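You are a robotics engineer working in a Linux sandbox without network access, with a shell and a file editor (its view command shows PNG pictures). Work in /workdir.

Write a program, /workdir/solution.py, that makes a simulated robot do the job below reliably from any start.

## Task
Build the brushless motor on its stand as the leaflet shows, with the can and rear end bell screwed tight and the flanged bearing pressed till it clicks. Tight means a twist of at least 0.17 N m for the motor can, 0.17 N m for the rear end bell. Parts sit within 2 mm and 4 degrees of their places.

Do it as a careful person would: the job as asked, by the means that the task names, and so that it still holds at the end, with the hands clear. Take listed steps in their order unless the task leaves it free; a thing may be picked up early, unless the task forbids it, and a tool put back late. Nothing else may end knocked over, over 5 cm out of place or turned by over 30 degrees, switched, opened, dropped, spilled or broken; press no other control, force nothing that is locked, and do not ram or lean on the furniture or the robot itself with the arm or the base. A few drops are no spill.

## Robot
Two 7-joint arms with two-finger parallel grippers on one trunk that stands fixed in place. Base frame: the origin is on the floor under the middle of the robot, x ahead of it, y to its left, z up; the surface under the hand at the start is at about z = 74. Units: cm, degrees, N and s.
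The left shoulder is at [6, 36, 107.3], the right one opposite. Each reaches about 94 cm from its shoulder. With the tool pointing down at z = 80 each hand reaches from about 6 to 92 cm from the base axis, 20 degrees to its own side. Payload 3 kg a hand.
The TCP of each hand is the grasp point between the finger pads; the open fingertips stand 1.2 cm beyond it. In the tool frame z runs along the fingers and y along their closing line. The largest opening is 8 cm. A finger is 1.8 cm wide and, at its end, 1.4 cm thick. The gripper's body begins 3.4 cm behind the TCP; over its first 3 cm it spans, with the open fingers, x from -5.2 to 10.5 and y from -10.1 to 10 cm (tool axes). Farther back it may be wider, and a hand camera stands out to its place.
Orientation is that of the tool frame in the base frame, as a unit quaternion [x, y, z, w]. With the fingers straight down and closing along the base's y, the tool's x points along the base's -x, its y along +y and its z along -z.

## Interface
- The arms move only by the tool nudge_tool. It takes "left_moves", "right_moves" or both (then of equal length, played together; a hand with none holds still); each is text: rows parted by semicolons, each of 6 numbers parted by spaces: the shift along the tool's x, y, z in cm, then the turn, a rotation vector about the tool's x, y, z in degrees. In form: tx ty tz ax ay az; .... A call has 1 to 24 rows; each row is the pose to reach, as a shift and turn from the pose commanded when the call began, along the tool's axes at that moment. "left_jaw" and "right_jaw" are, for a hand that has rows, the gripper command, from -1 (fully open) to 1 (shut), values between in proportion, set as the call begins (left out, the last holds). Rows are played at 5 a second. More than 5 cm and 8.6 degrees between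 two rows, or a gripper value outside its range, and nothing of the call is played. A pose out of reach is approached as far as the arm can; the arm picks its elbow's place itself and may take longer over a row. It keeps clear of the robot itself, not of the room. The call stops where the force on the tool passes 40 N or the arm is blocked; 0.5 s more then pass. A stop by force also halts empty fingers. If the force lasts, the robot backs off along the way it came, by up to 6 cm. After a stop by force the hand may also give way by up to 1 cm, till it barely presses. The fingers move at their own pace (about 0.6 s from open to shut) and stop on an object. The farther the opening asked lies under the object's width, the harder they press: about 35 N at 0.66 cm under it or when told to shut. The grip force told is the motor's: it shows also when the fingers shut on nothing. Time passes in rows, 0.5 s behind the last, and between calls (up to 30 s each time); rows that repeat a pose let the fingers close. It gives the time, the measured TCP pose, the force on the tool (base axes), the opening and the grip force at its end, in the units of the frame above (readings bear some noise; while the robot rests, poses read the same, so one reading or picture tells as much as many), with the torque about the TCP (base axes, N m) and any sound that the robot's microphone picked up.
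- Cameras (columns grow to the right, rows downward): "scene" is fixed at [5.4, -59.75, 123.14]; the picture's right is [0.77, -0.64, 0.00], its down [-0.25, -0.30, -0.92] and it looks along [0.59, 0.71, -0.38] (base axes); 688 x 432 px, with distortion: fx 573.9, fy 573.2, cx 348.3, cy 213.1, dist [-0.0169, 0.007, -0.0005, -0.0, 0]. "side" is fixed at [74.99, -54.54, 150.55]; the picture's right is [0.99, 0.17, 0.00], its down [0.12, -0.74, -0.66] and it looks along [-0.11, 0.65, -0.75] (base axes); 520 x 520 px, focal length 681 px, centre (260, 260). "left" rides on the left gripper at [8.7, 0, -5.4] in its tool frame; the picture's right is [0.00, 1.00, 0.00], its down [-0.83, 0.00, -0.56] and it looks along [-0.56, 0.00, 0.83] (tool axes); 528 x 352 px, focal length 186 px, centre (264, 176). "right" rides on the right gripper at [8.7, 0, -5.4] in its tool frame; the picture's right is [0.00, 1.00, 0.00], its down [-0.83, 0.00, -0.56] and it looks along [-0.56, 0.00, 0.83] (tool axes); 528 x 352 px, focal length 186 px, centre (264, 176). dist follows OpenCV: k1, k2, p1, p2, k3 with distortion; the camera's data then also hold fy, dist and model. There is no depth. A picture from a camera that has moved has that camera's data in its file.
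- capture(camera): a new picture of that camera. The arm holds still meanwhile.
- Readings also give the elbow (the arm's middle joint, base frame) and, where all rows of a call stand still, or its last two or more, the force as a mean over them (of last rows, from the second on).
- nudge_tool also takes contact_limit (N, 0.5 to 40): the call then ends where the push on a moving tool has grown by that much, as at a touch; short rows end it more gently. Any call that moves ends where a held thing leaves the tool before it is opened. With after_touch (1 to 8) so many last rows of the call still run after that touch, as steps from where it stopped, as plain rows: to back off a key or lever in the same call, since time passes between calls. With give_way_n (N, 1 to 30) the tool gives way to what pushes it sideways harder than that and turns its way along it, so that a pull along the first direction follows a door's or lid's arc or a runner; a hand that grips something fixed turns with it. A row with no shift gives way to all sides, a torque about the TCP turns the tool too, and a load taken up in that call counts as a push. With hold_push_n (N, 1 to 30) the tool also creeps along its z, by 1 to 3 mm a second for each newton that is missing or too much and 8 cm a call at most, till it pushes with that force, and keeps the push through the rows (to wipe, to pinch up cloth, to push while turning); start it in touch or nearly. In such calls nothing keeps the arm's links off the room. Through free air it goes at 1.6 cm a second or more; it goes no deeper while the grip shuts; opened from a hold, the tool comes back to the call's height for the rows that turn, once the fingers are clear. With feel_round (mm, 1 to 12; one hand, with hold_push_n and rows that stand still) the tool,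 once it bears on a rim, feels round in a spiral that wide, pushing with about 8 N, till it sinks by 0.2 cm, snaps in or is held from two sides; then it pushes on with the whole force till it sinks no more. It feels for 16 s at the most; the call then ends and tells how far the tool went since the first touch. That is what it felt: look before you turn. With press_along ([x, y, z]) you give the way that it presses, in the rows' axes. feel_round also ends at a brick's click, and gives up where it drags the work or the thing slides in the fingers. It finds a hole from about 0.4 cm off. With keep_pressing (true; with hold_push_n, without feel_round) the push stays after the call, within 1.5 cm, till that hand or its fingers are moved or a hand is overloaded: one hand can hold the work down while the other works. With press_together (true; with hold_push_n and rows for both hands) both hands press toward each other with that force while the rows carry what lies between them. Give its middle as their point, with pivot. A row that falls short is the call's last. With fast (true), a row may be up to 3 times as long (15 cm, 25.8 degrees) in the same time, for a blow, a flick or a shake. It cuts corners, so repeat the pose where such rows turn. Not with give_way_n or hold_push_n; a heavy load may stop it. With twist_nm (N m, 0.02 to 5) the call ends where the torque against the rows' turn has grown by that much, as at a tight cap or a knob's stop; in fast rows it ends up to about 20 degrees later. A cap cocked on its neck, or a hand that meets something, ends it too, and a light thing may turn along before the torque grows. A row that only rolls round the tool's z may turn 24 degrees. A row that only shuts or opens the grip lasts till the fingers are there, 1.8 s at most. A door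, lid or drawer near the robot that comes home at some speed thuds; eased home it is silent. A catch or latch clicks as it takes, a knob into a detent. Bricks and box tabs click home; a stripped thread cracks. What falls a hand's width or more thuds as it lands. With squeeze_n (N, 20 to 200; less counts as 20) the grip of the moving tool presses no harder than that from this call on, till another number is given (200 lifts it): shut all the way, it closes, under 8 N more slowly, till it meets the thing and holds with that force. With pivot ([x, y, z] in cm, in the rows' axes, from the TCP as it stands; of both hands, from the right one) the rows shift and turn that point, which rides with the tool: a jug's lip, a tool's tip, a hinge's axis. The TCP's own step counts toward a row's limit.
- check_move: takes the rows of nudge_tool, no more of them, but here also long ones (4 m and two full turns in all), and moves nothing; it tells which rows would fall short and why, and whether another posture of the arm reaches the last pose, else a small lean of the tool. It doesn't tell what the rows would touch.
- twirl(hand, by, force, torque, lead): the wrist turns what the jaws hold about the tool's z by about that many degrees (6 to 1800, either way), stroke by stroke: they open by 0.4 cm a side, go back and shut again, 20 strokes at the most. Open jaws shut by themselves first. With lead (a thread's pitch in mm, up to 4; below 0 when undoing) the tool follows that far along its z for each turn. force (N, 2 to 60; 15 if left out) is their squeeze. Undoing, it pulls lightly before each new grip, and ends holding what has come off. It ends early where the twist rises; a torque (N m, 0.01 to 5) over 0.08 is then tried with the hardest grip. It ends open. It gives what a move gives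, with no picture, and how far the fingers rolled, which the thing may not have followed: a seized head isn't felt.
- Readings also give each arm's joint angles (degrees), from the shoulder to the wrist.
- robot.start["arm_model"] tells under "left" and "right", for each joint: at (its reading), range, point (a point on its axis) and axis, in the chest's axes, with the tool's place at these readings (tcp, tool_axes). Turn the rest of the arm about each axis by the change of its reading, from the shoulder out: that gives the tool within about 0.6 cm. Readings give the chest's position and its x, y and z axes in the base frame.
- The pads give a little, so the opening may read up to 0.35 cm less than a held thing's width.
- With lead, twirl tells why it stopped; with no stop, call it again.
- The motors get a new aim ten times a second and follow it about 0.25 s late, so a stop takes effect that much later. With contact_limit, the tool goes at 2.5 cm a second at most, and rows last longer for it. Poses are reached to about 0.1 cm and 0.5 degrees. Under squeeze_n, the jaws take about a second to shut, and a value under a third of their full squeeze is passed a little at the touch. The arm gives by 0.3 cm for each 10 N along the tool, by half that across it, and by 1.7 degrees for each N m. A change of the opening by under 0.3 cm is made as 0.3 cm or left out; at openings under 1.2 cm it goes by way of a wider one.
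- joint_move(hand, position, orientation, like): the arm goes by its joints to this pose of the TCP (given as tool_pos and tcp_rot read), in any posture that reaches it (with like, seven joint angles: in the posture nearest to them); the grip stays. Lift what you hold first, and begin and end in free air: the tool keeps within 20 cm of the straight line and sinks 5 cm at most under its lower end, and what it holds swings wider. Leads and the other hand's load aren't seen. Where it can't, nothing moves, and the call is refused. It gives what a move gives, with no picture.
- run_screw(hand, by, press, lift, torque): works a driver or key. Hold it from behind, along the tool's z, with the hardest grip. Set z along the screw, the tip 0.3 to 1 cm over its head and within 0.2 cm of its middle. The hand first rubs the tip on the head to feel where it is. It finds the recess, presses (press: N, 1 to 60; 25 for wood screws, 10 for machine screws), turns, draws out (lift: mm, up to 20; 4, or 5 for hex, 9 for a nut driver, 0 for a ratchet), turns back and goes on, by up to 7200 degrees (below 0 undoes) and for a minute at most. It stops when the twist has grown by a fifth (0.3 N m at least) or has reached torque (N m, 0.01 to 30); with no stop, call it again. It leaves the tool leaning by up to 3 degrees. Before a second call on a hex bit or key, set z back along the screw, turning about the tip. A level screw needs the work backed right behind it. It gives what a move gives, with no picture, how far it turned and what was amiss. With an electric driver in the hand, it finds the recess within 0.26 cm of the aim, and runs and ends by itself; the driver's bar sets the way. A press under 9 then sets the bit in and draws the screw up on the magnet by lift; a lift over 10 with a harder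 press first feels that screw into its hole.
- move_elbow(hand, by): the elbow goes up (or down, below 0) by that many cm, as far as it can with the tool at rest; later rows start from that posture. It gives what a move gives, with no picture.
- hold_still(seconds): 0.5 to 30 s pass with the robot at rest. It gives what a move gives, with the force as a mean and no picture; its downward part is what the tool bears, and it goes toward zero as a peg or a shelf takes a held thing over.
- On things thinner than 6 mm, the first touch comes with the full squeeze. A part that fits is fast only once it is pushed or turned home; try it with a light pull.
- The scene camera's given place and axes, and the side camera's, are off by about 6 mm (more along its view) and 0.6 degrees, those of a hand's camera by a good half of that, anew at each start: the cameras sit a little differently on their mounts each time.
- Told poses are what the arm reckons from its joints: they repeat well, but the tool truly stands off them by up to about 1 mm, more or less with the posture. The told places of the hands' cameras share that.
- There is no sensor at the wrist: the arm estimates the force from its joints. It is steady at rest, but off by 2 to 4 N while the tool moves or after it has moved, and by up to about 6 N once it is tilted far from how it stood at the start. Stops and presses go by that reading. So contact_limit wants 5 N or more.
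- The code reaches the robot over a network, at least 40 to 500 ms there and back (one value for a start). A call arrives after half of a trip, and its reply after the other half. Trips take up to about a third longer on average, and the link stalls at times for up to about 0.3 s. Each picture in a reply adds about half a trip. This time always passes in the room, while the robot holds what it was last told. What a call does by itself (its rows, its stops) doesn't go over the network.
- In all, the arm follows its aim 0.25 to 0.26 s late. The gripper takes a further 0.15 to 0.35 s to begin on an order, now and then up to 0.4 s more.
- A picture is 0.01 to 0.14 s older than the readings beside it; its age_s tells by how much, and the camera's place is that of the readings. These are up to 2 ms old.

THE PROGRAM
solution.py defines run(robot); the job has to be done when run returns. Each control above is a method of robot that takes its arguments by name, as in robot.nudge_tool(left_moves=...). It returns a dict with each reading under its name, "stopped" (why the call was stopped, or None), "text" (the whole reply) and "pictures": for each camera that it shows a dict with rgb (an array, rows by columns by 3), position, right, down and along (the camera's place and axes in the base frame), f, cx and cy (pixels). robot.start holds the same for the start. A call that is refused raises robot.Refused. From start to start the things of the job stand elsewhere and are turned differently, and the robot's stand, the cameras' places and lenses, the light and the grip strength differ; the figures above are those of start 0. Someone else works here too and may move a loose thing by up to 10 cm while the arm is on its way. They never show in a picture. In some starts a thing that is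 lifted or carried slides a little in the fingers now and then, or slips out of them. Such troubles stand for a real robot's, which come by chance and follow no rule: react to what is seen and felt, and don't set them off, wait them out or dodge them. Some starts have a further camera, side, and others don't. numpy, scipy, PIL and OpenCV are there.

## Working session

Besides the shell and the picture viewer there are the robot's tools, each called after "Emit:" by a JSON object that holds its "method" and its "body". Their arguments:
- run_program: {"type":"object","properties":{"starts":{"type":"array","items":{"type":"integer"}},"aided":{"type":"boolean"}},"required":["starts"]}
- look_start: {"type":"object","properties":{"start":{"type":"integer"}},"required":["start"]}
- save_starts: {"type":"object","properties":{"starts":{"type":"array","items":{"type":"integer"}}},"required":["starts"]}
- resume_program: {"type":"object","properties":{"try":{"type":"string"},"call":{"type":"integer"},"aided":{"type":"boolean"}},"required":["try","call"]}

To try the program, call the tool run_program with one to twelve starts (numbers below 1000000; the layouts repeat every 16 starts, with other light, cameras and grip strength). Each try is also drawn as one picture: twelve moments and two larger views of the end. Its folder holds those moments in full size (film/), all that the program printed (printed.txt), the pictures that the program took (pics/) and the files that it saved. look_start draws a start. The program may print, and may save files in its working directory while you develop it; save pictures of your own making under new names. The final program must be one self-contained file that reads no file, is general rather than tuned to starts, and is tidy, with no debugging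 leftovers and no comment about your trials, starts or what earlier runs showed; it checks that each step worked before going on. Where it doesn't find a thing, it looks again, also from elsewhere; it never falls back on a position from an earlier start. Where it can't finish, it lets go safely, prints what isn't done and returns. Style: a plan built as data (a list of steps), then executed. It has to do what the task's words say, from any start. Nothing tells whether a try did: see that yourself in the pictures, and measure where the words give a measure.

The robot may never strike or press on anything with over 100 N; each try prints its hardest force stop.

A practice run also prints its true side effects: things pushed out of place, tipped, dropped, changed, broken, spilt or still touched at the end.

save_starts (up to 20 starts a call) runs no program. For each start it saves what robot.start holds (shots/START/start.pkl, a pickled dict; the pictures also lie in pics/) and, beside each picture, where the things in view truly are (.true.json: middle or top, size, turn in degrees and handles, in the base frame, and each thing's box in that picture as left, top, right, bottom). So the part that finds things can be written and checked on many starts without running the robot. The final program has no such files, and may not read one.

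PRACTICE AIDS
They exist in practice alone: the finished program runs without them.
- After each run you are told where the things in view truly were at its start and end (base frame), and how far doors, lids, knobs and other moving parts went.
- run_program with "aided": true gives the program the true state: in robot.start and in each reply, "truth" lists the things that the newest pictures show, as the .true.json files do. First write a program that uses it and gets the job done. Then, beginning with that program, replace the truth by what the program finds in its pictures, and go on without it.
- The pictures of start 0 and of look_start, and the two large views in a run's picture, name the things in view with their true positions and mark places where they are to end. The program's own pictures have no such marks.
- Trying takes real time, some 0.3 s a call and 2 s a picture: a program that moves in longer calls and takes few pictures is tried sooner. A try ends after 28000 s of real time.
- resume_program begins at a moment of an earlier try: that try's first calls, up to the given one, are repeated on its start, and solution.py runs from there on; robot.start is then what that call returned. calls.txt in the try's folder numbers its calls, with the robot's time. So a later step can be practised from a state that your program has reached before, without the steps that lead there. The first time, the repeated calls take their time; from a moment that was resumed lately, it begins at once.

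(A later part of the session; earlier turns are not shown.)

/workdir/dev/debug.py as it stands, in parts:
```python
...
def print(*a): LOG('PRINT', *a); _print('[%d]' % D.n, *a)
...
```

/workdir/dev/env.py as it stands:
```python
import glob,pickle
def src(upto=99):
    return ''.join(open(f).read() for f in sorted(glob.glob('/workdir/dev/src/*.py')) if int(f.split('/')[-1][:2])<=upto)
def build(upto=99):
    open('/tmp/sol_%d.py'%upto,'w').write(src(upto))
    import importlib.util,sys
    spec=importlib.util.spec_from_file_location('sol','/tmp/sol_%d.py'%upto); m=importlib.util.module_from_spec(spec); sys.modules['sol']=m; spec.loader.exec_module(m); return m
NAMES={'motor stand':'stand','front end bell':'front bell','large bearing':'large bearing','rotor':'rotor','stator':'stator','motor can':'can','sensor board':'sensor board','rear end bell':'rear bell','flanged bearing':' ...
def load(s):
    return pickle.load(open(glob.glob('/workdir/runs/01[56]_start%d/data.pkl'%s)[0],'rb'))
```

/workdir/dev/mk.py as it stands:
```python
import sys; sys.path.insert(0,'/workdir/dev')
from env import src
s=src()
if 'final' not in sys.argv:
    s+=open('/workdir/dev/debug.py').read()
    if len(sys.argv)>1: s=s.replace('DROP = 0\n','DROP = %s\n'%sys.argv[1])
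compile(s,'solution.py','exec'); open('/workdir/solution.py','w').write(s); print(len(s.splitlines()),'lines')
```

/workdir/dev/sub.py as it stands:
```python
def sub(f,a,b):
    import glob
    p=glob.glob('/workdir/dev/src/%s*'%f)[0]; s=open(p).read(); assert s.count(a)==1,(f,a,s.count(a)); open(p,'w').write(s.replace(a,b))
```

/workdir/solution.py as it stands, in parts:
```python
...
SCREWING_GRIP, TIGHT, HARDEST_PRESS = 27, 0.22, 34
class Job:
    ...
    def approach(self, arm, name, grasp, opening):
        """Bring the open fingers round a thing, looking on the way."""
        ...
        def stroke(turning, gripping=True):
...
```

```bash
cd /workdir/dev && python - <<'EOF'
from sub import sub
sub('60', '''        self.approach(arm, name, grasp, part.opening)
        if not any(stroke(arm.twist) and stroke(arm.wring) - stroke(arm.wring, False) > TIGHT for _ in range(12)):
''', '''        def tight():
            return all(stroke(arm.wring) - stroke(arm.wring, False) > TIGHT for _ in range(2))

        self.approach(arm, name, grasp, part.opening)
        if not any(stroke(arm.twist) and tight() for _ in range(12)):
''')
sub('60', '''        """Screw a part down stroke by stroke and, once it gets stiff, wring it till the fingers slip,
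        which they do before the stand turns along.  The torque reading is rough, so it is compared
        with that of the same turn with open fingers."""''',
'''        """Screw a part down stroke by stroke and, once it gets stiff, wring it till the fingers slip,
        which they do before the stand turns along.  The torque reading is rough, so it is compared
        with that of the same turn with open fingers, and has to be high twice running."""''')
EOF
python mk.py final && cd .. && wc solution.py && python -m pyflakes solution.py; grep -n "open(\|pickle\|imwrite\|truth\|LOG\|debug" solution.py; awk 'length>130' solution.py | wc -l; sed -n 1,60p solution.py
```

```text
2023 lines
 2023 11563 99035 solution.py
1303:    def open(self, opening):
1729:            arm.open(move.opening)
1740:            arm.open(move.opening)
1766:        arm.open(arm.errand.opening)
1797:        giver.open(giver.errand.opening)
1861:                arm.open(part.opening)
1917:                arm.open(part.opening)
1972:                    arm.open(min(arm.width + 1.2, WIDEST))
0
"""Build the brushless motor on its stand.

The hand cameras find every part by fitting simple solid models to the
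pictures.  The job itself is the list of steps in PLAN, which run() works
through, checking each step before it goes on.  Units: cm, degrees, N.
"""
import functools
import itertools
from dataclasses import dataclass, replace

import cv2
import numpy as np
from scipy.sparse.csgraph import dijkstra
from scipy.spatial import ConvexHull
from scipy.spatial.transform import Rotation

# ---------------------------------------------------------------- poses

FAR = 1e3
X, Y, UP = np.eye(3)


def unit(vectors):
    return vectors / (np.linalg.norm(vectors, axis=-1, keepdims=True) + 1e-12)


def turn(vector):
    """Rotation matrix of a rotation vector in degrees."""
    return Rotation.from_rotvec(np.array(vector, float), degrees=True).as_matrix()


def turn_of(matrix):
    return Rotation.from_matrix(matrix).as_rotvec(degrees=True)


def swing(start, end):
    """Rotation vector of the shortest turn from one direction to another."""
    return unit(np.cross(start, end)) * angle_between(start, end)[..., None]


def angle_between(first, second):
    return np.degrees(np.arccos(np.clip((unit(first) * unit(second)).sum(-1), -1, 1)))


def heading(vectors):
    return np.degrees(np.arctan2(vectors[..., 1], vectors[..., 0]))


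def wrapped(angle, period=360):
    return (angle + period / 2) % period - period / 2


def frame(position=(0, 0, 0), rotation=np.eye(3)):
    """A pose, or a stack of poses."""
    pose = np.tile(np.eye(4), (*np.broadcast_shapes(np.shape(position)[:-1], rotation.shape[:-2]), 1, 1))
    pose[..., :3, :3], pose[..., :3, 3] = rotation, position
    return pose
def spun(yaws):
python3.13: No module named pyflakes
```

```bash
cd /workdir && grep -n '#' solution.py | cut -c1-170; grep -n -i "trial\|start [0-9]\|earlier run\|seen in\|was found\|measured" solution.py
```

```text
17:# ---------------------------------------------------------------- poses
97:# ---------------------------------------------------------------- shapes
234:# ---------------------------------------------------------------- the things
236:# Material: hue and its latitude (degrees), range of saturation and range of brightness after
237:# white balance, and for the plain ones a tone (how light they are beside each other).
308:# The materials that give each thing away, in the order in which they are sought.
321:# The parts that can lie on their sides: their widths, and the heights at which each width can be held.
324:# The board's pegs: how high each holds its part, its own height and its radius.
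336:    width: float        # between the fingers
338:    grip: float         # height of the TCP when it is held end on
339:    waist: float = 0    # height of the TCP when it is held aslant
340:    onto: str = ""      # what centres it
341:    entry: float = 0    # height over its seat at which it first meets something
342:    seat: float = 0     # height of its middle over the stand's when it has been set on
343:    run: float = 0      # how much farther it goes when it is screwed or pressed home
344:    dip: float = 0      # how much lower the fingers go for a thin part, unless they touch what it lies on
433:# ---------------------------------------------------------------- pictures
658:# ---------------------------------------------------------------- finding things
1073:# ---------------------------------------------------------------- the arms
1308:# ---------------------------------------------------------------- choosing moves
1608:# ---------------------------------------------------------------- the job
1610:# Places to look from, round by round: ahead of the board's middle, to the arm's side of it, and yaw.
1626:    # Getting about
1647:    # Looking
1713:    # Handling
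1801:    # Building
947:                trial = body.copy()
948:                fit(near, [([trial], [0.15] * 3 + [1] * 3)], self.bodies(name), reaches=(3, 2))
949:                share, length = agreement(near, trial, self.bodies(name))
986:        """Note where a thing was found; gives it, with what it bears or stands on."""
1003:            trial = Body(name, body.shape, guise)
1004:            refine(views, trial, others, doubt=0.2, reaches=(6, 4, 2, 1.5))
1005:            share, length = agreement(views[-1:], trial, others)
1007:                handicap = 0.07 * (guise is not body.pose) + 0.12 * (trial.axis[2] < body.axis[2] - 1)
1008:                share, length = agreement(views, trial, others)
1009:                found.append(((share - handicap - 0.4) * (length if name in FLAT else 1), trial.pose))
```

Emit:
{"method": "run_program", "body": {"starts": [57,58,59,60,61,62,63,64,65,66,67,68]}}

```text
start 57: the program ran to its end; ended at 792 s after 475 calls; force stops 0; side effects: none; picture: runs/048_start57/film.png
truly, at the start (base frame, cm): motor stand middle [46.7, -5.8, 76.7], turned 72.0 degrees; front end bell middle [74.2, 11.8, 75.6], turned -27.0 degrees; large bearing middle [69.0, 20.5, 75.7], turned -98.0 degrees; rotor middle [58.5, 14.4, 79.8], turned -98.0 degrees; stator middle [65.9, 12.6, 77.2], turned 78.0 degrees; sensor board middle [64.1, -13.2, 75.9], turned -98.0 degrees; motor can middle [73.7, 1.2, 77.1], turned -30.0 degrees; rear end bell middle [51.9, 9.3, 75.7], turned -4.0 degrees; flanged bearing middle [54.7, -11.8, 75.7], turned -98.0 degrees; blue parts board middle [59.1, 4.7, 75.6], turned -98.0 degrees
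truly, at the end (base frame, cm): motor stand middle [46.7, -5.6, 76.7], turned 63.0 degrees; front end bell middle [46.7, -5.6, 78.8], turned -120.0 degrees; large bearing middle [46.7, -5.5, 79.5], turned -109.0 degrees; rotor middle [46.7, -5.5, 81.6], turned -110.0 degrees; stator middle [46.7, -5.5, 82.0], turned 68.0 degrees; sensor board middle [46.7, -5.5, 85.5], turned -99.0 degrees; motor can middle [46.7, -5.6, 82.1], turned 125.0 degrees; rear end bell middle [46.7, -5.6, 85.5], turned -9.0 degrees; flanged bearing middle [46.7, -5.6, 86.5], turned -99.0 degrees
The motor is built.

start 58: the program ran to its end; ended at 890 s after 501 calls; force stops 0; side effects: none; picture: runs/048_start58/film.png
truly, at the start (base frame, cm): motor stand middle [73.2, 5.1, 76.7], turned -30.0 degrees; front end bell middle [57.6, 29.6, 75.6], turned 176.0 degrees; large bearing middle [75.4, 30.3, 75.7], turned -97.0 degrees; rotor middle [65.1, 24.0, 79.8], turned -97.0 degrees; stator middle [68.9, 39.9, 76.0], turned -1.0 degrees; sensor board middle [71.3, -3.4, 75.9], turned -97.0 degrees; motor can middle [80.5, 23.1, 77.3], turned -175.0 degrees; rear end bell middle [60.9, 8.7, 75.7], turned -79.0 degrees; flanged bearing middle [61.9, -2.3, 75.7], turned -97.0 degrees; blue parts board middle [65.9, 14.3, 75.6], turned -97.0 degrees
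truly, at the end (base frame, cm): motor stand middle [73.1, 5.0, 76.7], turned -32.0 degrees; front end bell middle [73.2, 5.0, 78.8], turned 145.0 degrees; large bearing middle [73.2, 5.0, 79.5], turned -104.0 degrees; rotor middle [73.2, 5.0, 81.6], turned -103.0 degrees; stator middle [73.3, 4.9, 82.0], turned -50.0 degrees; sensor board middle [73.2, 4.9, 85.5], turned -97.0 degrees; motor can middle [73.2, 5.0, 82.1], turned 65.0 degrees; rear end bell middle [73.2, 5.0, 85.5], turned -70.0 degrees; flanged bearing middle [73.2, 5.0, 86.5], turned -97.0 degrees
The motor is built.

start 59: the program ran to its end; ended at 942 s after 603 calls; force stops 0; side effects: none; picture: runs/048_start59/film.png
truly, at the start (base frame, cm): motor stand middle [67.2, -3.3, 76.7], turned -2.0 degrees; front end bell middle [57.5, 16.2, 75.5], turned 90.0 degrees; large bearing middle [72.1, 12.2, 75.7], turned -89.0 degrees; rotor middle [62.8, 4.5, 79.8], turned -89.0 degrees; stator middle [54.5, 2.1, 77.2], turned 49.0 degrees; sensor board middle [72.9, -21.8, 75.9], turned -89.0 degrees; motor can middle [68.7, -14.2, 77.3], turned 107.0 degrees; rear end bell middle [57.8, -9.5, 75.7], turned 103.0 degrees; flanged bearing middle [63.4, -22.0, 75.7], turned -89.0 degrees; blue parts board middle [65.0, -5.0, 75.6], turned -89.0 degrees; motor leaflet middle [91.0, -2.3, 87.3], turned -91.0 degrees
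truly, at the end (base frame, cm): motor stand middle [67.4, -3.2, 76.7], turned -5.0 degrees; front end bell middle [67.4, -3.2, 78.8], turned -7.0 degrees; large bearing middle [67.4, -3.1, 79.5], turned -87.0 degrees; rotor middle [67.4, -3.1, 81.6], turned -100.0 degrees; stator middle [67.4, -3.1, 82.0], turned 37.0 degrees; sensor board middle [67.3, -3.1, 85.5], turned -88.0 degrees; motor can middle [67.4, -3.2, 82.1], turned 61.0 degrees; rear end bell middle [67.4, -3.2, 85.5], turned 104.0 degrees; flanged bearing middle [67.4, -3.2, 86.5], turned -91.0 degrees
Trouble: the front bell slipped out of the fingers
Trouble: the stator slipped out of the fingers
The motor is built.

start 60: the program ran to its end; ended at 1163 s after 630 calls; force stops 0; side effects: none; picture: runs/048_start60/film.png
truly, at the start (base frame, cm): motor stand middle [78.9, 11.6, 76.7], turned 4.0 degrees; front end bell middle [57.6, 10.4, 75.6], turned -142.0 degrees; large bearing middle [74.9, 21.9, 75.7], turned -95.0 degrees; rotor middle [64.8, 15.2, 79.8], turned -95.0 degrees; stator middle [58.6, 22.0, 77.2], turned -121.0 degrees; sensor board middle [72.1, -12.0, 75.9], turned -95.0 degrees; motor can middle [61.3, 2.6, 77.3], turned 71.0 degrees; rear end bell middle [55.9, -5.4, 75.7], turned -78.0 degrees; flanged bearing middle [62.6, -11.2, 75.7], turned -95.0 degrees; blue parts board middle [66.0, 5.6, 75.6], turned -95.0 degrees; motor leaflet middle [96.3, 2.9, 87.3], turned -87.0 degrees
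truly, at the end (base frame, cm): motor stand middle [79.2, 11.4, 76.7], turned -18.0 degrees; front end bell middle [79.2, 11.4, 78.8], turned 160.0 degrees; large bearing middle [79.2, 11.4, 79.5], turned -120.0 degrees; rotor middle [79.2, 11.4, 81.6], turned -119.0 degrees; stator middle [79.2, 11.3, 82.0], turned -146.0 degrees; sensor board middle [79.2, 11.4, 85.5], turned -81.0 degrees; motor can middle [79.2, 11.4, 82.1], turned 117.0 degrees; rear end bell middle [79.2, 11.4, 85.5], turned -95.0 degrees; flanged bearing middle [79.2, 11.4, 86.5], turned -62.0 degrees
Trouble: the front bell slipped out of the fingers
Trouble: the can slipped out of the fingers
Trouble: the sensor board does not sit right
Trouble: the rear bell is not where it was
Trouble: the rear bell slipped out of the fingers
The motor is built.

start 61: the program ran to its end; ended at 826 s after 459 calls; force stops 0; side effects: none; picture: runs/048_start61/film.png
truly, at the start (base frame, cm): motor stand middle [58.3, 31.4, 76.7], turned -139.0 degrees; front end bell middle [54.1, 18.0, 75.6], turned -61.0 degrees; large bearing middle [70.0, 32.7, 75.7], turned -80.0 degrees; rotor middle [62.0, 23.6, 79.8], turned -80.0 degrees; stator middle [72.4, 25.0, 77.2], turned -11.0 degrees; sensor board middle [76.1, -0.8, 75.9], turned -80.0 degrees; motor can middle [80.6, 10.2, 77.3], turned 60.0 degrees; rear end bell middle [58.3, 1.9, 75.7], turned 97.0 degrees; flanged bearing middle [66.7, -2.5, 75.7], turned -80.0 degrees; blue parts board middle [65.7, 14.6, 75.6], turned -80.0 degrees
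truly, at the end (base frame, cm): motor stand middle [58.3, 31.2, 76.7], turned -146.0 degrees; front end bell middle [58.3, 31.2, 78.8], turned -149.0 degrees; large bearing middle [58.3, 31.2, 79.5], turned -86.0 degrees; rotor middle [58.3, 31.2, 81.6], turned -82.0 degrees; stator middle [58.3, 31.2, 82.0], turned -15.0 degrees; sensor board middle [58.2, 31.2, 85.5], turned 10.0 degrees; motor can middle [58.3, 31.2, 82.1], turned -138.0 degrees; rear end bell middle [58.3, 31.2, 85.5], turned 97.0 degrees; flanged bearing middle [58.3, 31.2, 86.5], turned -86.0 degrees
Trouble: the fingers met something on the way to the sensor board
Trouble: the sensor board slipped out of the fingers
The motor is built.

start 62: the program ran to its end; ended at 1016 s after 542 calls; force stops 0; side effects: none; picture: runs/048_start62/film.png
truly, at the start (base frame, cm): motor stand middle [52.8, 16.0, 76.7], turned -173.0 degrees; front end bell middle [53.1, -5.3, 75.6], turned -102.0 degrees; large bearing middle [70.1, 16.1, 75.7], turned -89.0 degrees; rotor middle [60.8, 8.3, 79.8], turned -89.0 degrees; stator middle [75.0, 8.5, 77.2], turned 90.0 degrees; sensor board middle [70.9, -17.9, 75.9], turned -89.0 degrees; motor can middle [52.8, 3.3, 77.3], turned 136.0 degrees; rear end bell middle [78.6, -14.2, 75.4], turned -39.0 degrees; flanged bearing middle [61.4, -18.2, 75.7], turned -89.0 degrees; blue parts board middle [63.0, -1.1, 75.6], turned -89.0 degrees
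truly, at the end (base frame, cm): motor stand middle [52.8, 16.1, 76.7], turned -180.0 degrees; front end bell middle [52.9, 16.1, 78.8], turned 178.0 degrees; large bearing middle [52.8, 16.1, 79.5], turned -103.0 degrees; rotor middle [52.8, 16.1, 81.6], turned -88.0 degrees; stator middle [52.9, 16.1, 82.0], turned 83.0 degrees; sensor board middle [52.8, 16.1, 85.5], turned -91.0 degrees; motor can middle [52.9, 16.1, 82.1], turned 69.0 degrees; rear end bell middle [52.8, 16.1, 85.5], turned -48.0 degrees; flanged bearing middle [52.9, 16.1, 86.5], turned -93.0 degrees
Trouble: the flanged bearing slipped out of the fingers
Trouble: the flanged bearing slipped out of the fingers
The motor is built.

start 63: the program ran to its end; ended at 886 s after 531 calls; force stops 0; side effects: none; picture: runs/048_start63/film.png
truly, at the start (base frame, cm): motor stand middle [59.4, -1.7, 76.7], turned 54.0 degrees; front end bell middle [75.5, 11.2, 75.6], turned -73.0 degrees; large bearing middle [69.9, 14.4, 75.7], turned -91.0 degrees; rotor middle [60.3, 7.0, 79.8], turned -91.0 degrees; stator middle [60.4, 14.5, 77.2], turned -91.0 degrees; sensor board middle [69.5, -19.6, 75.9], turned -91.0 degrees; motor can middle [71.1, 0.1, 77.3], turned 140.0 degrees; rear end bell middle [52.4, 13.5, 75.7], turned 9.0 degrees; flanged bearing middle [60.0, -19.5, 75.7], turned -91.0 degrees; blue parts board middle [62.2, -2.5, 75.6], turned -91.0 degrees; motor leaflet middle [94.6, 3.6, 87.3], turned -95.0 degrees
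truly, at the end (base frame, cm): motor stand middle [59.5, -1.6, 76.7], turned 52.0 degrees; front end bell middle [59.5, -1.6, 78.8], turned -130.0 degrees; large bearing middle [59.5, -1.6, 79.5], turned -64.0 degrees; rotor middle [59.5, -1.6, 81.6], turned -86.0 degrees; stator middle [59.5, -1.5, 82.0], turned -95.0 degrees; sensor board middle [59.5, -1.6, 85.5], turned -95.0 degrees; motor can middle [59.5, -1.6, 82.1], turned 76.0 degrees; rear end bell middle [59.5, -1.6, 85.5], turned 3.0 degrees; flanged bearing middle [59.5, -1.6, 86.5], turned -88.0 degrees
Trouble: the large bearing slipped out of the fingers
Trouble: the large bearing is not where it was
The motor is built.

start 64: the program ran to its end; ended at 848 s after 493 calls; force stops 0; side effects: none; picture: runs/048_start64/film.png
truly, at the start (base frame, cm): motor stand middle [48.2, -5.7, 76.7], turned 50.0 degrees; front end bell middle [60.2, 5.3, 75.6], turned 7.0 degrees; large bearing middle [66.7, 21.6, 75.7], turned -88.0 degrees; rotor middle [57.5, 13.8, 79.8], turned -88.0 degrees; stator middle [67.4, 3.9, 77.2], turned -51.0 degrees; sensor board middle [67.7, -12.4, 75.9], turned -88.0 degrees; motor can middle [78.6, -16.0, 76.5], turned 14.0 degrees; rear end bell middle [74.8, 15.9, 75.4], turned 122.0 degrees; flanged bearing middle [58.2, -12.7, 75.7], turned -88.0 degrees; blue parts board middle [59.7, 4.4, 75.6], turned -88.0 degrees
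truly, at the end (base frame, cm): motor stand middle [48.2, -5.7, 76.7], turned 47.0 degrees; front end bell middle [48.2, -5.7, 78.8], turned 45.0 degrees; large bearing middle [48.2, -5.7, 79.5], turned -88.0 degrees; rotor middle [48.2, -5.7, 81.6], turned -90.0 degrees; stator middle [48.2, -5.7, 82.0], turned -56.0 degrees; sensor board middle [48.2, -5.7, 85.5], turned -91.0 degrees; motor can middle [48.2, -5.7, 82.1], turned 128.0 degrees; rear end bell middle [48.2, -5.7, 85.5], turned 121.0 degrees; flanged bearing middle [48.2, -5.7, 86.5], turned -92.0 degrees
The motor is built.

start 65: the program ran to its end; ended at 812 s after 508 calls; force stops 0; side effects: none; picture: runs/048_start65/film.png
truly, at the start (base frame, cm): motor stand middle [58.1, 0.6, 76.7], turned 95.0 degrees; front end bell middle [48.9, 14.2, 75.6], turned 177.0 degrees; large bearing middle [54.9, 10.7, 75.7], turned -89.0 degrees; rotor middle [45.5, 3.1, 79.8], turned -89.0 degrees; stator middle [39.0, -12.6, 77.2], turned 52.0 degrees; sensor board middle [55.5, -23.3, 75.9], turned -89.0 degrees; motor can middle [60.4, -15.4, 77.3], turned -1.0 degrees; rear end bell middle [38.7, -21.2, 75.7], turned -127.0 degrees; flanged bearing middle [46.0, -23.4, 75.7], turned -89.0 degrees; motor leaflet middle [79.5, -11.4, 87.3], turned -91.0 degrees; blue parts board middle [47.7, -6.4, 75.6], turned -89.0 degrees
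truly, at the end (base frame, cm): motor stand middle [58.2, 0.6, 76.7], turned 93.0 degrees; front end bell middle [58.2, 0.6, 78.8], turned 90.0 degrees; large bearing middle [58.2, 0.6, 79.5], turned -95.0 degrees; rotor middle [58.2, 0.6, 81.6], turned -92.0 degrees; stator middle [58.2, 0.6, 82.0], turned 53.0 degrees; sensor board middle [58.2, 0.6, 85.5], turned -89.0 degrees; motor can middle [58.2, 0.6, 82.1], turned 106.0 degrees; rear end bell middle [58.2, 0.6, 85.5], turned -124.0 degrees; flanged bearing middle [58.2, 0.6, 86.5], turned -87.0 degrees
The motor is built.

start 66: the program ran to its end; ended at 860 s after 505 calls; force stops 0; side effects: none; picture: runs/048_start66/film.png
truly, at the start (base frame, cm): motor stand middle [64.1, 1.4, 76.7], turned 53.0 degrees; front end bell middle [81.5, 17.3, 75.5], turned -19.0 degrees; large bearing middle [74.6, 25.6, 75.7], turned -91.0 degrees; rotor middle [65.0, 18.2, 79.8], turned -91.0 degrees; stator middle [61.9, 28.2, 77.2], turned 15.0 degrees; sensor board middle [74.2, -8.4, 75.9], turned -91.0 degrees; motor can middle [88.0, -3.5, 76.5], turned 132.0 degrees; rear end bell middle [56.7, 13.7, 75.7], turned -177.0 degrees; flanged bearing middle [64.7, -8.3, 75.7], turned -91.0 degrees; blue parts board middle [66.9, 8.7, 75.6], turned -91.0 degrees
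truly, at the end (base frame, cm): motor stand middle [64.2, 1.4, 76.7], turned 51.0 degrees; front end bell middle [64.2, 1.4, 78.8], turned -132.0 degrees; large bearing middle [64.2, 1.5, 79.5], turned -98.0 degrees; rotor middle [64.2, 1.5, 81.6], turned -94.0 degrees; stator middle [64.2, 1.5, 82.0], turned 14.0 degrees; sensor board middle [64.1, 1.5, 85.5], turned -94.0 degrees; motor can middle [64.2, 1.5, 82.1], turned -43.0 degrees; rear end bell middle [64.2, 1.5, 85.5], turned -179.0 degrees; flanged bearing middle [64.2, 1.5, 86.5], turned -93.0 degrees
The motor is built.

start 67: the program ran to its end; ended at 995 s after 601 calls; force stops 0; side effects: none; picture: runs/048_start67/film.png
truly, at the start (base frame, cm): motor stand middle [59.5, -8.0, 76.7], turned 56.0 degrees; front end bell middle [59.0, 2.5, 75.6], turned 9.0 degrees; large bearing middle [77.6, 27.1, 75.7], turned -89.0 degrees; rotor middle [68.2, 19.5, 79.8], turned -89.0 degrees; stator middle [65.8, 30.4, 77.2], turned 140.0 degrees; sensor board middle [78.0, -6.9, 75.9], turned -89.0 degrees; motor can middle [60.8, 13.5, 77.3], turned 135.0 degrees; rear end bell middle [85.2, -9.2, 75.4], turned 0.0 degrees; flanged bearing middle [68.5, -7.0, 75.7], turned -89.0 degrees; blue parts board middle [70.3, 10.0, 75.6], turned -89.0 degrees
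truly, at the end (base frame, cm): motor stand middle [59.4, -7.9, 76.7], turned 44.0 degrees; front end bell middle [59.4, -7.9, 78.8], turned 41.0 degrees; large bearing middle [59.4, -7.9, 79.5], turned -105.0 degrees; rotor middle [59.4, -7.9, 81.6], turned -106.0 degrees; stator middle [59.4, -7.8, 82.0], turned 126.0 degrees; sensor board middle [59.4, -7.9, 85.5], turned -94.0 degrees; motor can middle [59.4, -7.9, 82.1], turned -145.0 degrees; rear end bell middle [59.4, -7.9, 85.5], turned -47.0 degrees; flanged bearing middle [59.4, -7.9, 86.5], turned -93.0 degrees
The motor is built.

start 68: the program ran to its end; ended at 976 s after 549 calls; force stops 0; side effects: none; picture: runs/048_start68/film.png
truly, at the start (base frame, cm): motor stand middle [50.2, -9.0, 76.7], turned -77.0 degrees; front end bell middle [73.9, 18.1, 75.6], turned -136.0 degrees; large bearing middle [67.7, 25.2, 75.7], turned -91.0 degrees; rotor middle [58.1, 17.8, 79.8], turned -91.0 degrees; stator middle [49.9, 27.0, 77.2], turned 116.0 degrees; sensor board middle [67.3, -8.8, 75.9], turned -91.0 degrees; motor can middle [76.3, 23.5, 76.9], turned -78.0 degrees; rear end bell middle [75.3, 6.7, 75.4], turned -116.0 degrees; flanged bearing middle [57.8, -8.7, 75.7], turned -91.0 degrees; blue parts board middle [60.0, 8.2, 75.6], turned -91.0 degrees; motor leaflet middle [93.2, 2.6, 87.3], turned -89.0 degrees
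truly, at the end (base frame, cm): motor stand middle [50.3, -9.0, 76.7], turned -82.0 degrees; front end bell middle [50.3, -9.0, 78.8], turned -85.0 degrees; large bearing middle [50.4, -9.0, 79.5], turned -97.0 degrees; rotor middle [50.4, -9.0, 81.6], turned -94.0 degrees; stator middle [50.4, -9.0, 82.0], turned 119.0 degrees; sensor board middle [50.3, -9.0, 85.5], turned -87.0 degrees; motor can middle [50.3, -9.0, 82.1], turned -39.0 degrees; rear end bell middle [50.3, -9.0, 85.5], turned -110.0 degrees; flanged bearing middle [50.3, -9.0, 86.5], turned -90.0 degrees
Trouble: the stator slipped out of the fingers
The motor is built.
```

View /workdir/runs/048_start60/film.png

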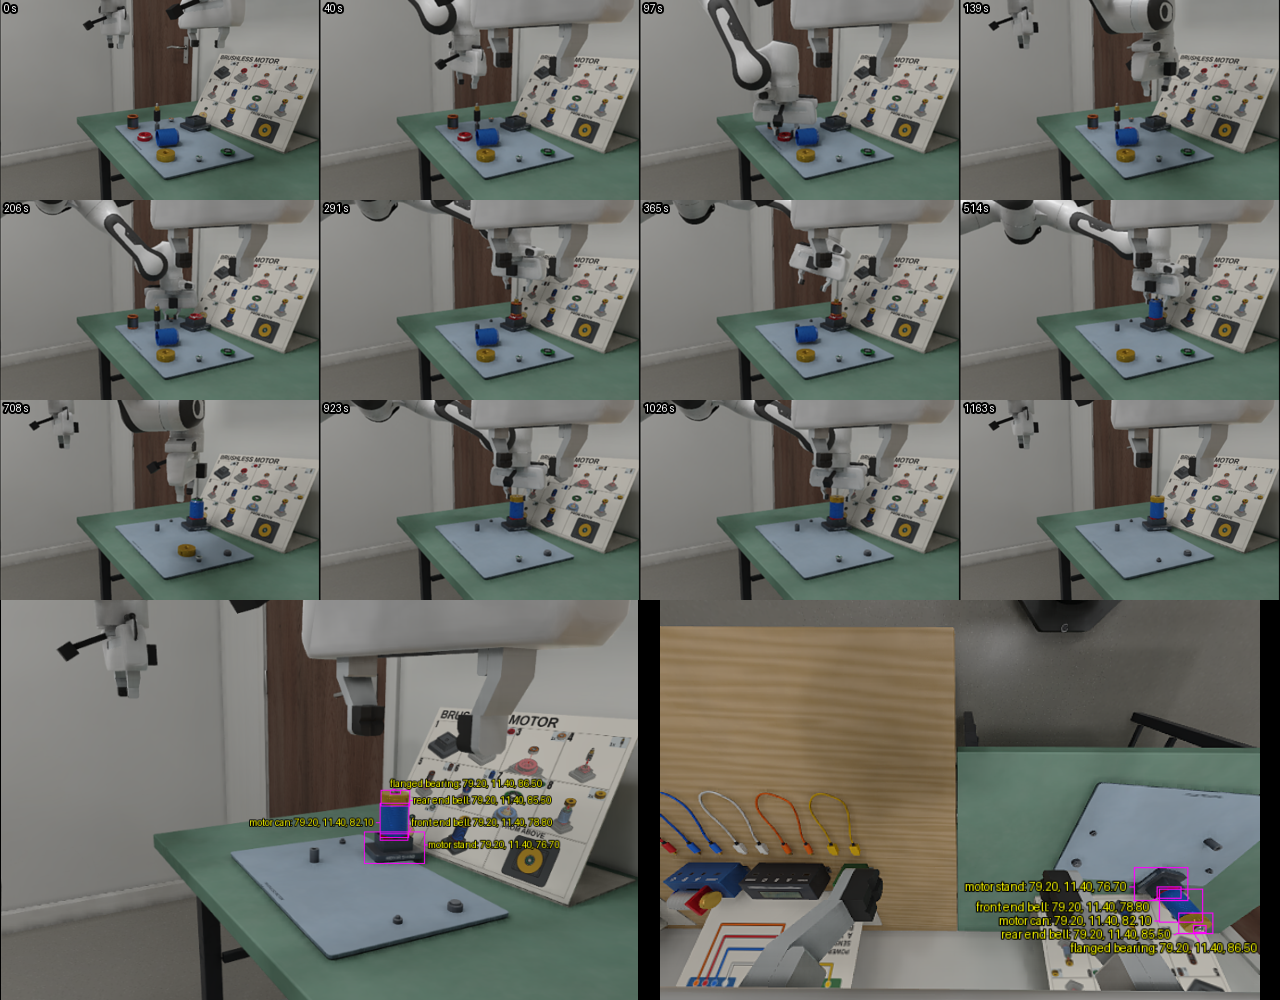

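```bash
cd /workdir && cp solution.py /tmp/solution_final_048.py && cp -r dev/src /tmp/src_048 && awk '{printf "%s:%s:%s ", $1, $2, substr($4,1,1)} END{print ""}' runs/048_start60/calls.txt | fold -w 220 | sed -n 10,40p
```

```text
178:392.9:n 179:394.6:n 180:394.8:c 181:401.0:n 182:401.2:c 183:403.9:n 184:404.1:c 185:406.7:n 186:406.9:c 187:409.6:n 188:411.1:n 189:414.9:n 190:415.1:c 191:417.7:n 192:417.9:c 193:420.5:n 194:421.6:n 195:422.7:n 196:
423.8:n 197:429.6:n 198:430.9:n 199:432.8:n 200:433.0:c 201:437.8:n 202:441.7:n 203:441.9:c 204:444.6:n 205:444.9:c 206:447.6:n 207:447.8:c 208:450.0:n 209:452.0:n 210:458.8:n 211:460.1:n 212:463.6:n 213:466.9:n 214:467.
1:c 215:468.9:n 216:470.0:n 217:471.1:n 218:472.9:n 219:479.1:n 220:481.1:n 221:484.6:n 222:487.9:n 223:488.2:c 224:489.8:n 225:492.0:n 226:497.6:n 227:498.7:n 228:502.2:n 229:505.5:n 230:505.7:c 231:508.1:n 232:513.6:n 
233:514.7:n 234:518.2:n 235:521.5:n 236:521.7:c 237:523.4:n 238:524.5:n 239:525.6:n 240:527.6:n 241:534.7:n 242:536.5:n 243:540.0:n 244:543.3:n 245:543.5:c 246:545.0:n 247:546.2:n 248:547.3:n 249:549.1:n 250:553.8:n 251:
555.3:n 252:559.6:n 253:559.8:c 254:562.1:n 255:563.0:n 256:563.9:n 257:564.8:n 258:565.8:n 259:566.7:n 260:567.6:n 261:568.5:n 262:569.4:n 263:570.3:n 264:571.2:n 265:572.2:n 266:573.1:n 267:574.4:n 268:576.7:n 269:576.
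9:c 270:578.5:n 271:579.4:n 272:580.3:n 273:581.3:n 274:582.2:n 275:583.1:n 276:584.0:n 277:584.9:n 278:585.9:n 279:586.8:n 280:587.7:n 281:588.6:n 282:589.5:n 283:591.8:n 284:592.0:c 285:593.6:n 286:594.8:n 287:596.8:n 
288:597.7:n 289:598.6:n 290:599.5:n 291:600.5:n 292:601.4:n 293:602.3:n 294:603.2:n 295:604.2:n 296:605.1:n 297:606.0:n 298:606.9:n 299:607.8:n 300:609.1:n 301:611.5:n 302:611.7:c 303:613.3:n 304:614.4:n 305:615.5:n 306:
616.5:n 307:617.4:n 308:618.3:n 309:619.2:n 310:620.2:n 311:621.1:n 312:622.0:n 313:622.9:n 314:623.8:n 315:624.7:n 316:625.7:n 317:628.0:n 318:628.2:c 319:629.9:n 320:631.4:n 321:638.3:n 322:642.8:n 323:643.0:c 324:645.
6:n 325:645.8:c 326:648.5:n 327:648.7:c 328:650.5:n 329:651.7:n 330:652.8:n 331:653.9:n 332:655.6:n 333:657.1:n 334:661.1:n 335:661.4:c 336:664.0:n 337:664.2:c 338:666.1:n 339:668.8:n 340:670.1:n 341:672.0:n 342:672.2:c 
343:678.0:n 344:678.2:c 345:683.5:n 346:683.7:c 347:685.2:n 348:687.1:n 349:692.5:n 350:692.7:c 351:696.6:n 352:696.8:c 353:701.1:n 354:703.0:j 355:707.4:n 356:707.6:c 357:711.7:n 358:711.9:c 359:719.4:n 360:721.0:j 361:
724.7:n 362:728.2:n 363:728.5:c 364:731.0:n 365:731.2:c 366:733.7:n 367:733.9:c 368:735.9:n 369:737.0:n 370:738.1:n 371:740.0:n 372:741.5:n 373:743.3:n 374:747.5:n 375:751.6:n 376:751.9:c 377:755.8:n 378:756.0:c 379:759.
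9:n 380:763.6:n 381:763.8:c 382:768.1:n 383:772.0:n 384:776.4:n 385:776.6:c 386:780.7:n 387:780.9:c 388:784.8:n 389:788.5:n 390:788.7:c 391:796.4:n 392:800.3:n 393:806.2:j 394:809.6:n 395:812.7:n 396:813.0:c 397:815.3:n 
398:815.5:c 399:818.2:n 400:818.4:c 401:820.5:n 402:822.3:n 403:823.8:n 404:827.6:n 405:827.9:c 406:830.4:n 407:830.6:c 408:834.9:n 409:837.0:n 410:838.1:n 411:839.9:n 412:840.1:c 413:844.5:n 414:844.7:c 415:847.2:n 416:
847.4:c 417:850.5:n 418:850.8:c 419:853.2:n 420:855.1:n 421:860.6:n 422:861.9:n 423:865.2:n 424:865.5:c 425:867.2:n 426:868.3:n 427:870.3:n 428:871.2:n 429:872.1:n 430:873.0:n 431:874.0:n 432:874.9:n 433:875.8:n 434:876.
7:n 435:877.6:n 436:878.5:n 437:879.5:n 438:880.4:n 439:881.3:n 440:882.7:n 441:885.0:n 442:885.2:c 443:886.7:n 444:887.6:n 445:888.6:n 446:889.5:n 447:890.4:n 448:891.4:n 449:892.3:n 450:893.2:n 451:894.1:n 452:895.0:n 
453:895.9:n 454:896.8:n 455:899.1:n 456:899.4:c 457:901.9:n 458:908.6:n 459:909.9:n 460:913.4:n 461:916.7:n 462:916.9:c 463:918.6:n 464:919.7:n 465:920.8:n 466:922.6:n 467:928.5:n 468:929.9:n 469:933.4:n 470:936.7:n 471:
936.9:c 472:939.3:n 473:948.4:n 474:949.7:n 475:953.3:n 476:956.6:n 477:956.8:c 478:958.6:n 479:960.6:n 480:968.7:n 481:970.0:n 482:973.4:n 483:976.7:n 484:976.9:c 485:978.6:n 486:980.4:n 487:981.3:n 488:982.2:n 489:983.
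1:n 490:984.0:n 491:985.0:n 492:985.9:n 493:986.8:n 494:987.7:n 495:988.6:n 496:989.5:n 497:990.5:n 498:991.4:n 499:992.7:n 500:995.0:n 501:995.2:c 502:996.8:n 503:997.7:n 504:998.6:n 505:999.5:n 506:1000.5:n 507:1001.4:
n 508:1002.4:n 509:1003.3:n 510:1004.2:n 511:1005.3:n 512:1006.3:n 513:1007.2:n 514:1009.5:n 515:1009.7:c 516:1011.5:n 517:1012.6:n 518:1013.7:n 519:1015.5:n 520:1019.8:n 521:1021.1:n 522:1025.7:n 523:1025.9:c 524:1027.6
:n 525:1028.7:n 526:1029.8:n 527:1031.6:n 528:1032.6:n 529:1033.5:n 530:1034.5:n 531:1035.4:n 532:1036.3:n 533:1037.2:n 534:1038.1:n 535:1039.1:n 536:1040.0:n 537:1040.9:n 538:1041.8:n 539:1042.7:n 540:1044.0:n 541:1046.
3:n 542:1046.5:c 543:1048.3:n 544:1049.5:n 545:1050.6:n 546:1051.5:n 547:1052.4:n 548:1053.5:n 549:1054.4:n 550:1055.3:n 551:1056.2:n 552:1057.2:n 553:1058.1:n 554:1059.0:n 555:1059.9:n 556:1060.8:n 557:1061.7:n 558:1064
.0:n 559:1064.2:c 560:1065.9:n 561:1068.0:n 562:1069.0:n 563:1069.9:n 564:1070.8:n 565:1071.8:n 566:1072.7:n 567:1073.6:n 568:1074.5:n 569:1075.4:n 570:1076.3:n 571:1077.3:n 572:1078.2:n 573:1079.1:n 574:1080.4:n 575:108
2.7:n 576:1083.0:c 577:1084.5:n 578:1085.5:n 579:1086.4:n 580:1087.3:n 581:1088.2:n 582:1089.1:n 583:1090.0:n 584:1091.0:n 585:1091.9:n 586:1092.8:n 587:1093.7:n 588:1094.6:n 589:1097.0:n 590:1097.2:c 591:1099.0:n 592:11
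00.1:n 593:1101.6:n 594:1106.5:n 595:1106.7:c 596:1109.1:n 597:1109.3:c 598:1111.7:n 599:1111.9:c 600:1114.4:n 601:1115.9:n 602:1120.1:n 603:1120.3:c 604:1123.0:n 605:1123.2:c 606:1125.3:n 607:1127.0:n 608:1128.7:n 609:1
130.5:n 610:1130.7:c 611:1136.6:n 612:1136.9:c 613:1141.0:n 614:1142.3:n 615:1143.4:n 616:1144.5:n 617:1146.2:n 618:1147.1:n 619:1148.0:n 620:1148.9:n 621:1149.8:n 622:1150.8:n 623:1151.7:n 624:1152.6:n 625:1153.5:n 626:
1154.4:n 627:1155.3:n 628:1156.8:n 629:1157.9:n 630:1162.7:n 
```

```bash
cd /workdir && cat > solution.py <<'EOF'
import numpy as np
def run(robot):
    s = robot.start
    h = 'left' if s['left_tool_pos'][2] < s['right_tool_pos'][2] else 'right'
    def mv(rows, **k):
        if 'jaw' in k: k[h+'_jaw'] = k.pop('jaw')
        return robot.nudge_tool(**{h+'_moves': rows}, **k)
    def yaw():
        d = {t['name']: t for t in robot.capture(camera='scene').get('truth', [])}
        return [d[n]['yaw'] if n in d else None for n in ('motor stand','motor can','rear end bell')]
    def wring():
        r = [mv('0 0 0 0 0 4') for _ in range(12)]
        print('    f', np.round(np.mean([x[h+'_ft_force'] for x in r], 0), 1))
        return [x[h+'_moment'][2] for x in r]
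    def back():
        mv('0 0 0 0 0 0', jaw=1-2*6.8/8)
        mv('; '.join('0 0 0 0 0 %d' % (-8*i) for i in range(1,7)))
    print('start', yaw())
    t = wring(); back(); print('open', t, '%.2f' % np.mean(t[4:]))
    for sq in (27, 27, 24, 22, 20):
        r = mv('0 0 0 0 0 0', jaw=1, squeeze_n=sq)
        t = wring(); g = mv('0 0 0 0 0 0'); back()
        print(sq, 'grip', r[h+'_grip_force'], g[h+'_grip_force'], 'w', r[h+'_gripper_width'], t, '%.2f' % np.mean(t[4:]), yaw())
EOF
```

```text
(no output)
```

Emit:
{"method": "resume_program", "body": {"try": "048_start60", "call": 253, "aided": true}}

```text
start 60: the program ran to its end; ended at 661 s after 100 calls; force stops 0; side effects: none; picture: runs/049_start60/film.png
truly, at the start (base frame, cm): motor stand middle [78.9, 11.6, 76.7], turned 4.0 degrees; front end bell middle [57.6, 10.4, 75.6], turned -142.0 degrees; large bearing middle [74.9, 21.9, 75.7], turned -95.0 degrees; rotor middle [64.8, 15.2, 79.8], turned -95.0 degrees; stator middle [58.6, 22.0, 77.2], turned -121.0 degrees; sensor board middle [72.1, -12.0, 75.9], turned -95.0 degrees; motor can middle [61.3, 2.6, 77.3], turned 71.0 degrees; rear end bell middle [55.9, -5.4, 75.7], turned -78.0 degrees; flanged bearing middle [62.6, -11.2, 75.7], turned -95.0 degrees; blue parts board middle [66.0, 5.6, 75.6], turned -95.0 degrees; motor leaflet middle [96.3, 2.9, 87.3], turned -87.0 degrees
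truly, at the end (base frame, cm): motor stand middle [79.0, 11.5, 76.7], turned -15.0 degrees; front end bell middle [79.0, 11.5, 78.8], turned 163.0 degrees; large bearing middle [79.0, 11.5, 79.5], turned -118.0 degrees; rotor middle [79.0, 11.4, 81.6], turned -116.0 degrees; stator middle [78.9, 11.4, 82.0], turned -145.0 degrees; sensor board middle [72.1, -12.0, 75.9], turned -95.0 degrees; motor can middle [79.0, 11.5, 82.1], turned 120.0 degrees; rear end bell middle [55.9, -5.4, 75.7], turned -78.0 degrees; flanged bearing middle [62.6, -11.2, 75.7], turned -95.0 degrees; blue parts board middle [66.0, 5.6, 75.6], turned -95.0 degrees; motor leaflet middle [96.3, 2.9, 87.3], turned -87.0 degrees
start [3.0, 141.0, -78.0]
    f [ 0.4  0.7 -0.7]
open [0.11, 0.02, 0.0, -0.12, -0.13, -0.12, -0.05, -0.08, -0.06, -0.06, -0.08, -0.08] -0.08
    f [ 0.2  0.7 -0.3]
27 grip 25.5 25.6 w 4.96 [0.27, 0.2, 0.75, 0.5, 0.29, 0.21, 0.57, 0.52, 0.36, 0.17, 0.41, 0.51] 0.38 [-2.0, 132.0, -78.0]
    f [ 1.1  1.2 -0.5]
27 grip 26.1 26.1 w 4.94 [0.48, 0.29, 0.26, 0.55, 0.52, 0.39, 0.32, 0.67, 0.61, 0.48, 0.27, 0.18] 0.43 [-7.0, 127.0, -78.0]
    f [ 0.8  0.6 -0.6]
24 grip 25.7 26.1 w 4.94 [0.31, 0.54, 0.44, 0.34, 0.33, 0.54, 0.58, 0.39, 0.28, 0.47, 0.51, 0.2] 0.41 [-13.0, 122.0, -78.0]
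    f [ 1.5 -0.7  0.2]
22 grip 21.0 21.4 w 4.95 [0.33, 0.2, 0.51, 0.42, 0.31, 0.32, 0.42, 0.38, 0.29, 0.28, 0.48, 0.26] 0.34 [-14.0, 121.0, -78.0]
    f [ 2.8 -0.4  0. ]
20 grip 18.2 18.8 w 4.95 [0.21, 0.19, 0.38, 0.48, 0.26, 0.13, 0.51, 0.43, 0.29, 0.26, 0.27, 0.31] 0.31 [-15.0, 120.0, -78.0]
```

Emit:
{"method": "resume_program", "body": {"try": "048_start60", "call": 526, "aided": true}}

```text
start 60: the program ran to its end; ended at 1139 s after 100 calls; force stops 1, the hardest at 47 N; side effects: motor sensor on the floor; picture: runs/050_start60/film.png
truly, at the start (base frame, cm): motor stand middle [78.9, 11.6, 76.7], turned 4.0 degrees; front end bell middle [57.6, 10.4, 75.6], turned -142.0 degrees; large bearing middle [74.9, 21.9, 75.7], turned -95.0 degrees; rotor middle [64.8, 15.2, 79.8], turned -95.0 degrees; stator middle [58.6, 22.0, 77.2], turned -121.0 degrees; sensor board middle [72.1, -12.0, 75.9], turned -95.0 degrees; motor can middle [61.3, 2.6, 77.3], turned 71.0 degrees; rear end bell middle [55.9, -5.4, 75.7], turned -78.0 degrees; flanged bearing middle [62.6, -11.2, 75.7], turned -95.0 degrees; blue parts board middle [66.0, 5.6, 75.6], turned -95.0 degrees; motor leaflet middle [96.3, 2.9, 87.3], turned -87.0 degrees
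truly, at the end (base frame, cm): motor stand middle [79.2, 11.3, 76.7], turned -11.0 degrees; front end bell middle [74.1, 36.8, 76.5], turned 179.0 degrees; rotor middle [74.3, 40.1, 76.3], turned 178.0 degrees; stator middle [74.2, 40.0, 76.4], turned 178.0 degrees; sensor board middle [75.9, 65.5, 0.2], turned 123.0 degrees; motor can middle [74.2, 40.0, 76.5], turned -2.0 degrees; rear end bell middle [71.6, 27.1, 75.5], turned -112.0 degrees; flanged bearing middle [62.6, -11.3, 75.7], turned -95.0 degrees; blue parts board middle [66.0, 5.5, 75.6], turned -95.0 degrees; motor leaflet middle [96.3, 2.9, 87.3], turned -87.0 degrees
start [-11.0, -2.0, -112.0]
    f [ 0.2 -0.6 -1. ]
open [-0.09, -0.1, -0.13, -0.19, -0.12, -0.09, -0.02, -0.05, 0.05, -0.01, 0.06, 0.03] -0.02
    f [ 0.4 -0.2 -0.8]
27 grip 19.6 19.0 w 0.0 [0.03, 0.03, -0.02, 0.03, 0.06, 0.02, -0.01, -0.01, -0.03, -0.03, 0.01, 0.04] 0.01 [-11.0, -2.0, -112.0]
    f [ 0.4 -0.2 -0.5]
27 grip 20.5 20.0 w 0.0 [0.1, 0.05, 0.06, 0.03, -0.04, 0.07, 0.05, 0.0, -0.01, 0.06, 0.05, 0.07] 0.03 [-11.0, -2.0, -112.0]
    f [-0.1 -0.4 -1. ]
24 grip 20.2 19.8 w 0.0 [-0.05, 0.02, -0.03, -0.08, -0.08, -0.05, 0.0, -0.08, -0.03, -0.08, -0.05, -0.04] -0.05 [-11.0, -2.0, -112.0]
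    f [ 0.7 -0.3 -0.8]
22 grip 7.3 6.8 w 0.0 [0.01, -0.05, -0.1, -0.01, 0.0, -0.02, 0.0, 0.02, 0.03, -0.08, 0.1, -0.01] 0.01 [-11.0, -2.0, -112.0]
    f [ 1.  -0.3 -0.9]
20 grip 9.1 8.1 w 0.0 [0.07, 0.04, 0.0, -0.07, -0.03, -0.02, -0.02, 0.03, -0.01, -0.05, -0.14, -0.13] -0.05 [-11.0, -2.0, -112.0]
```

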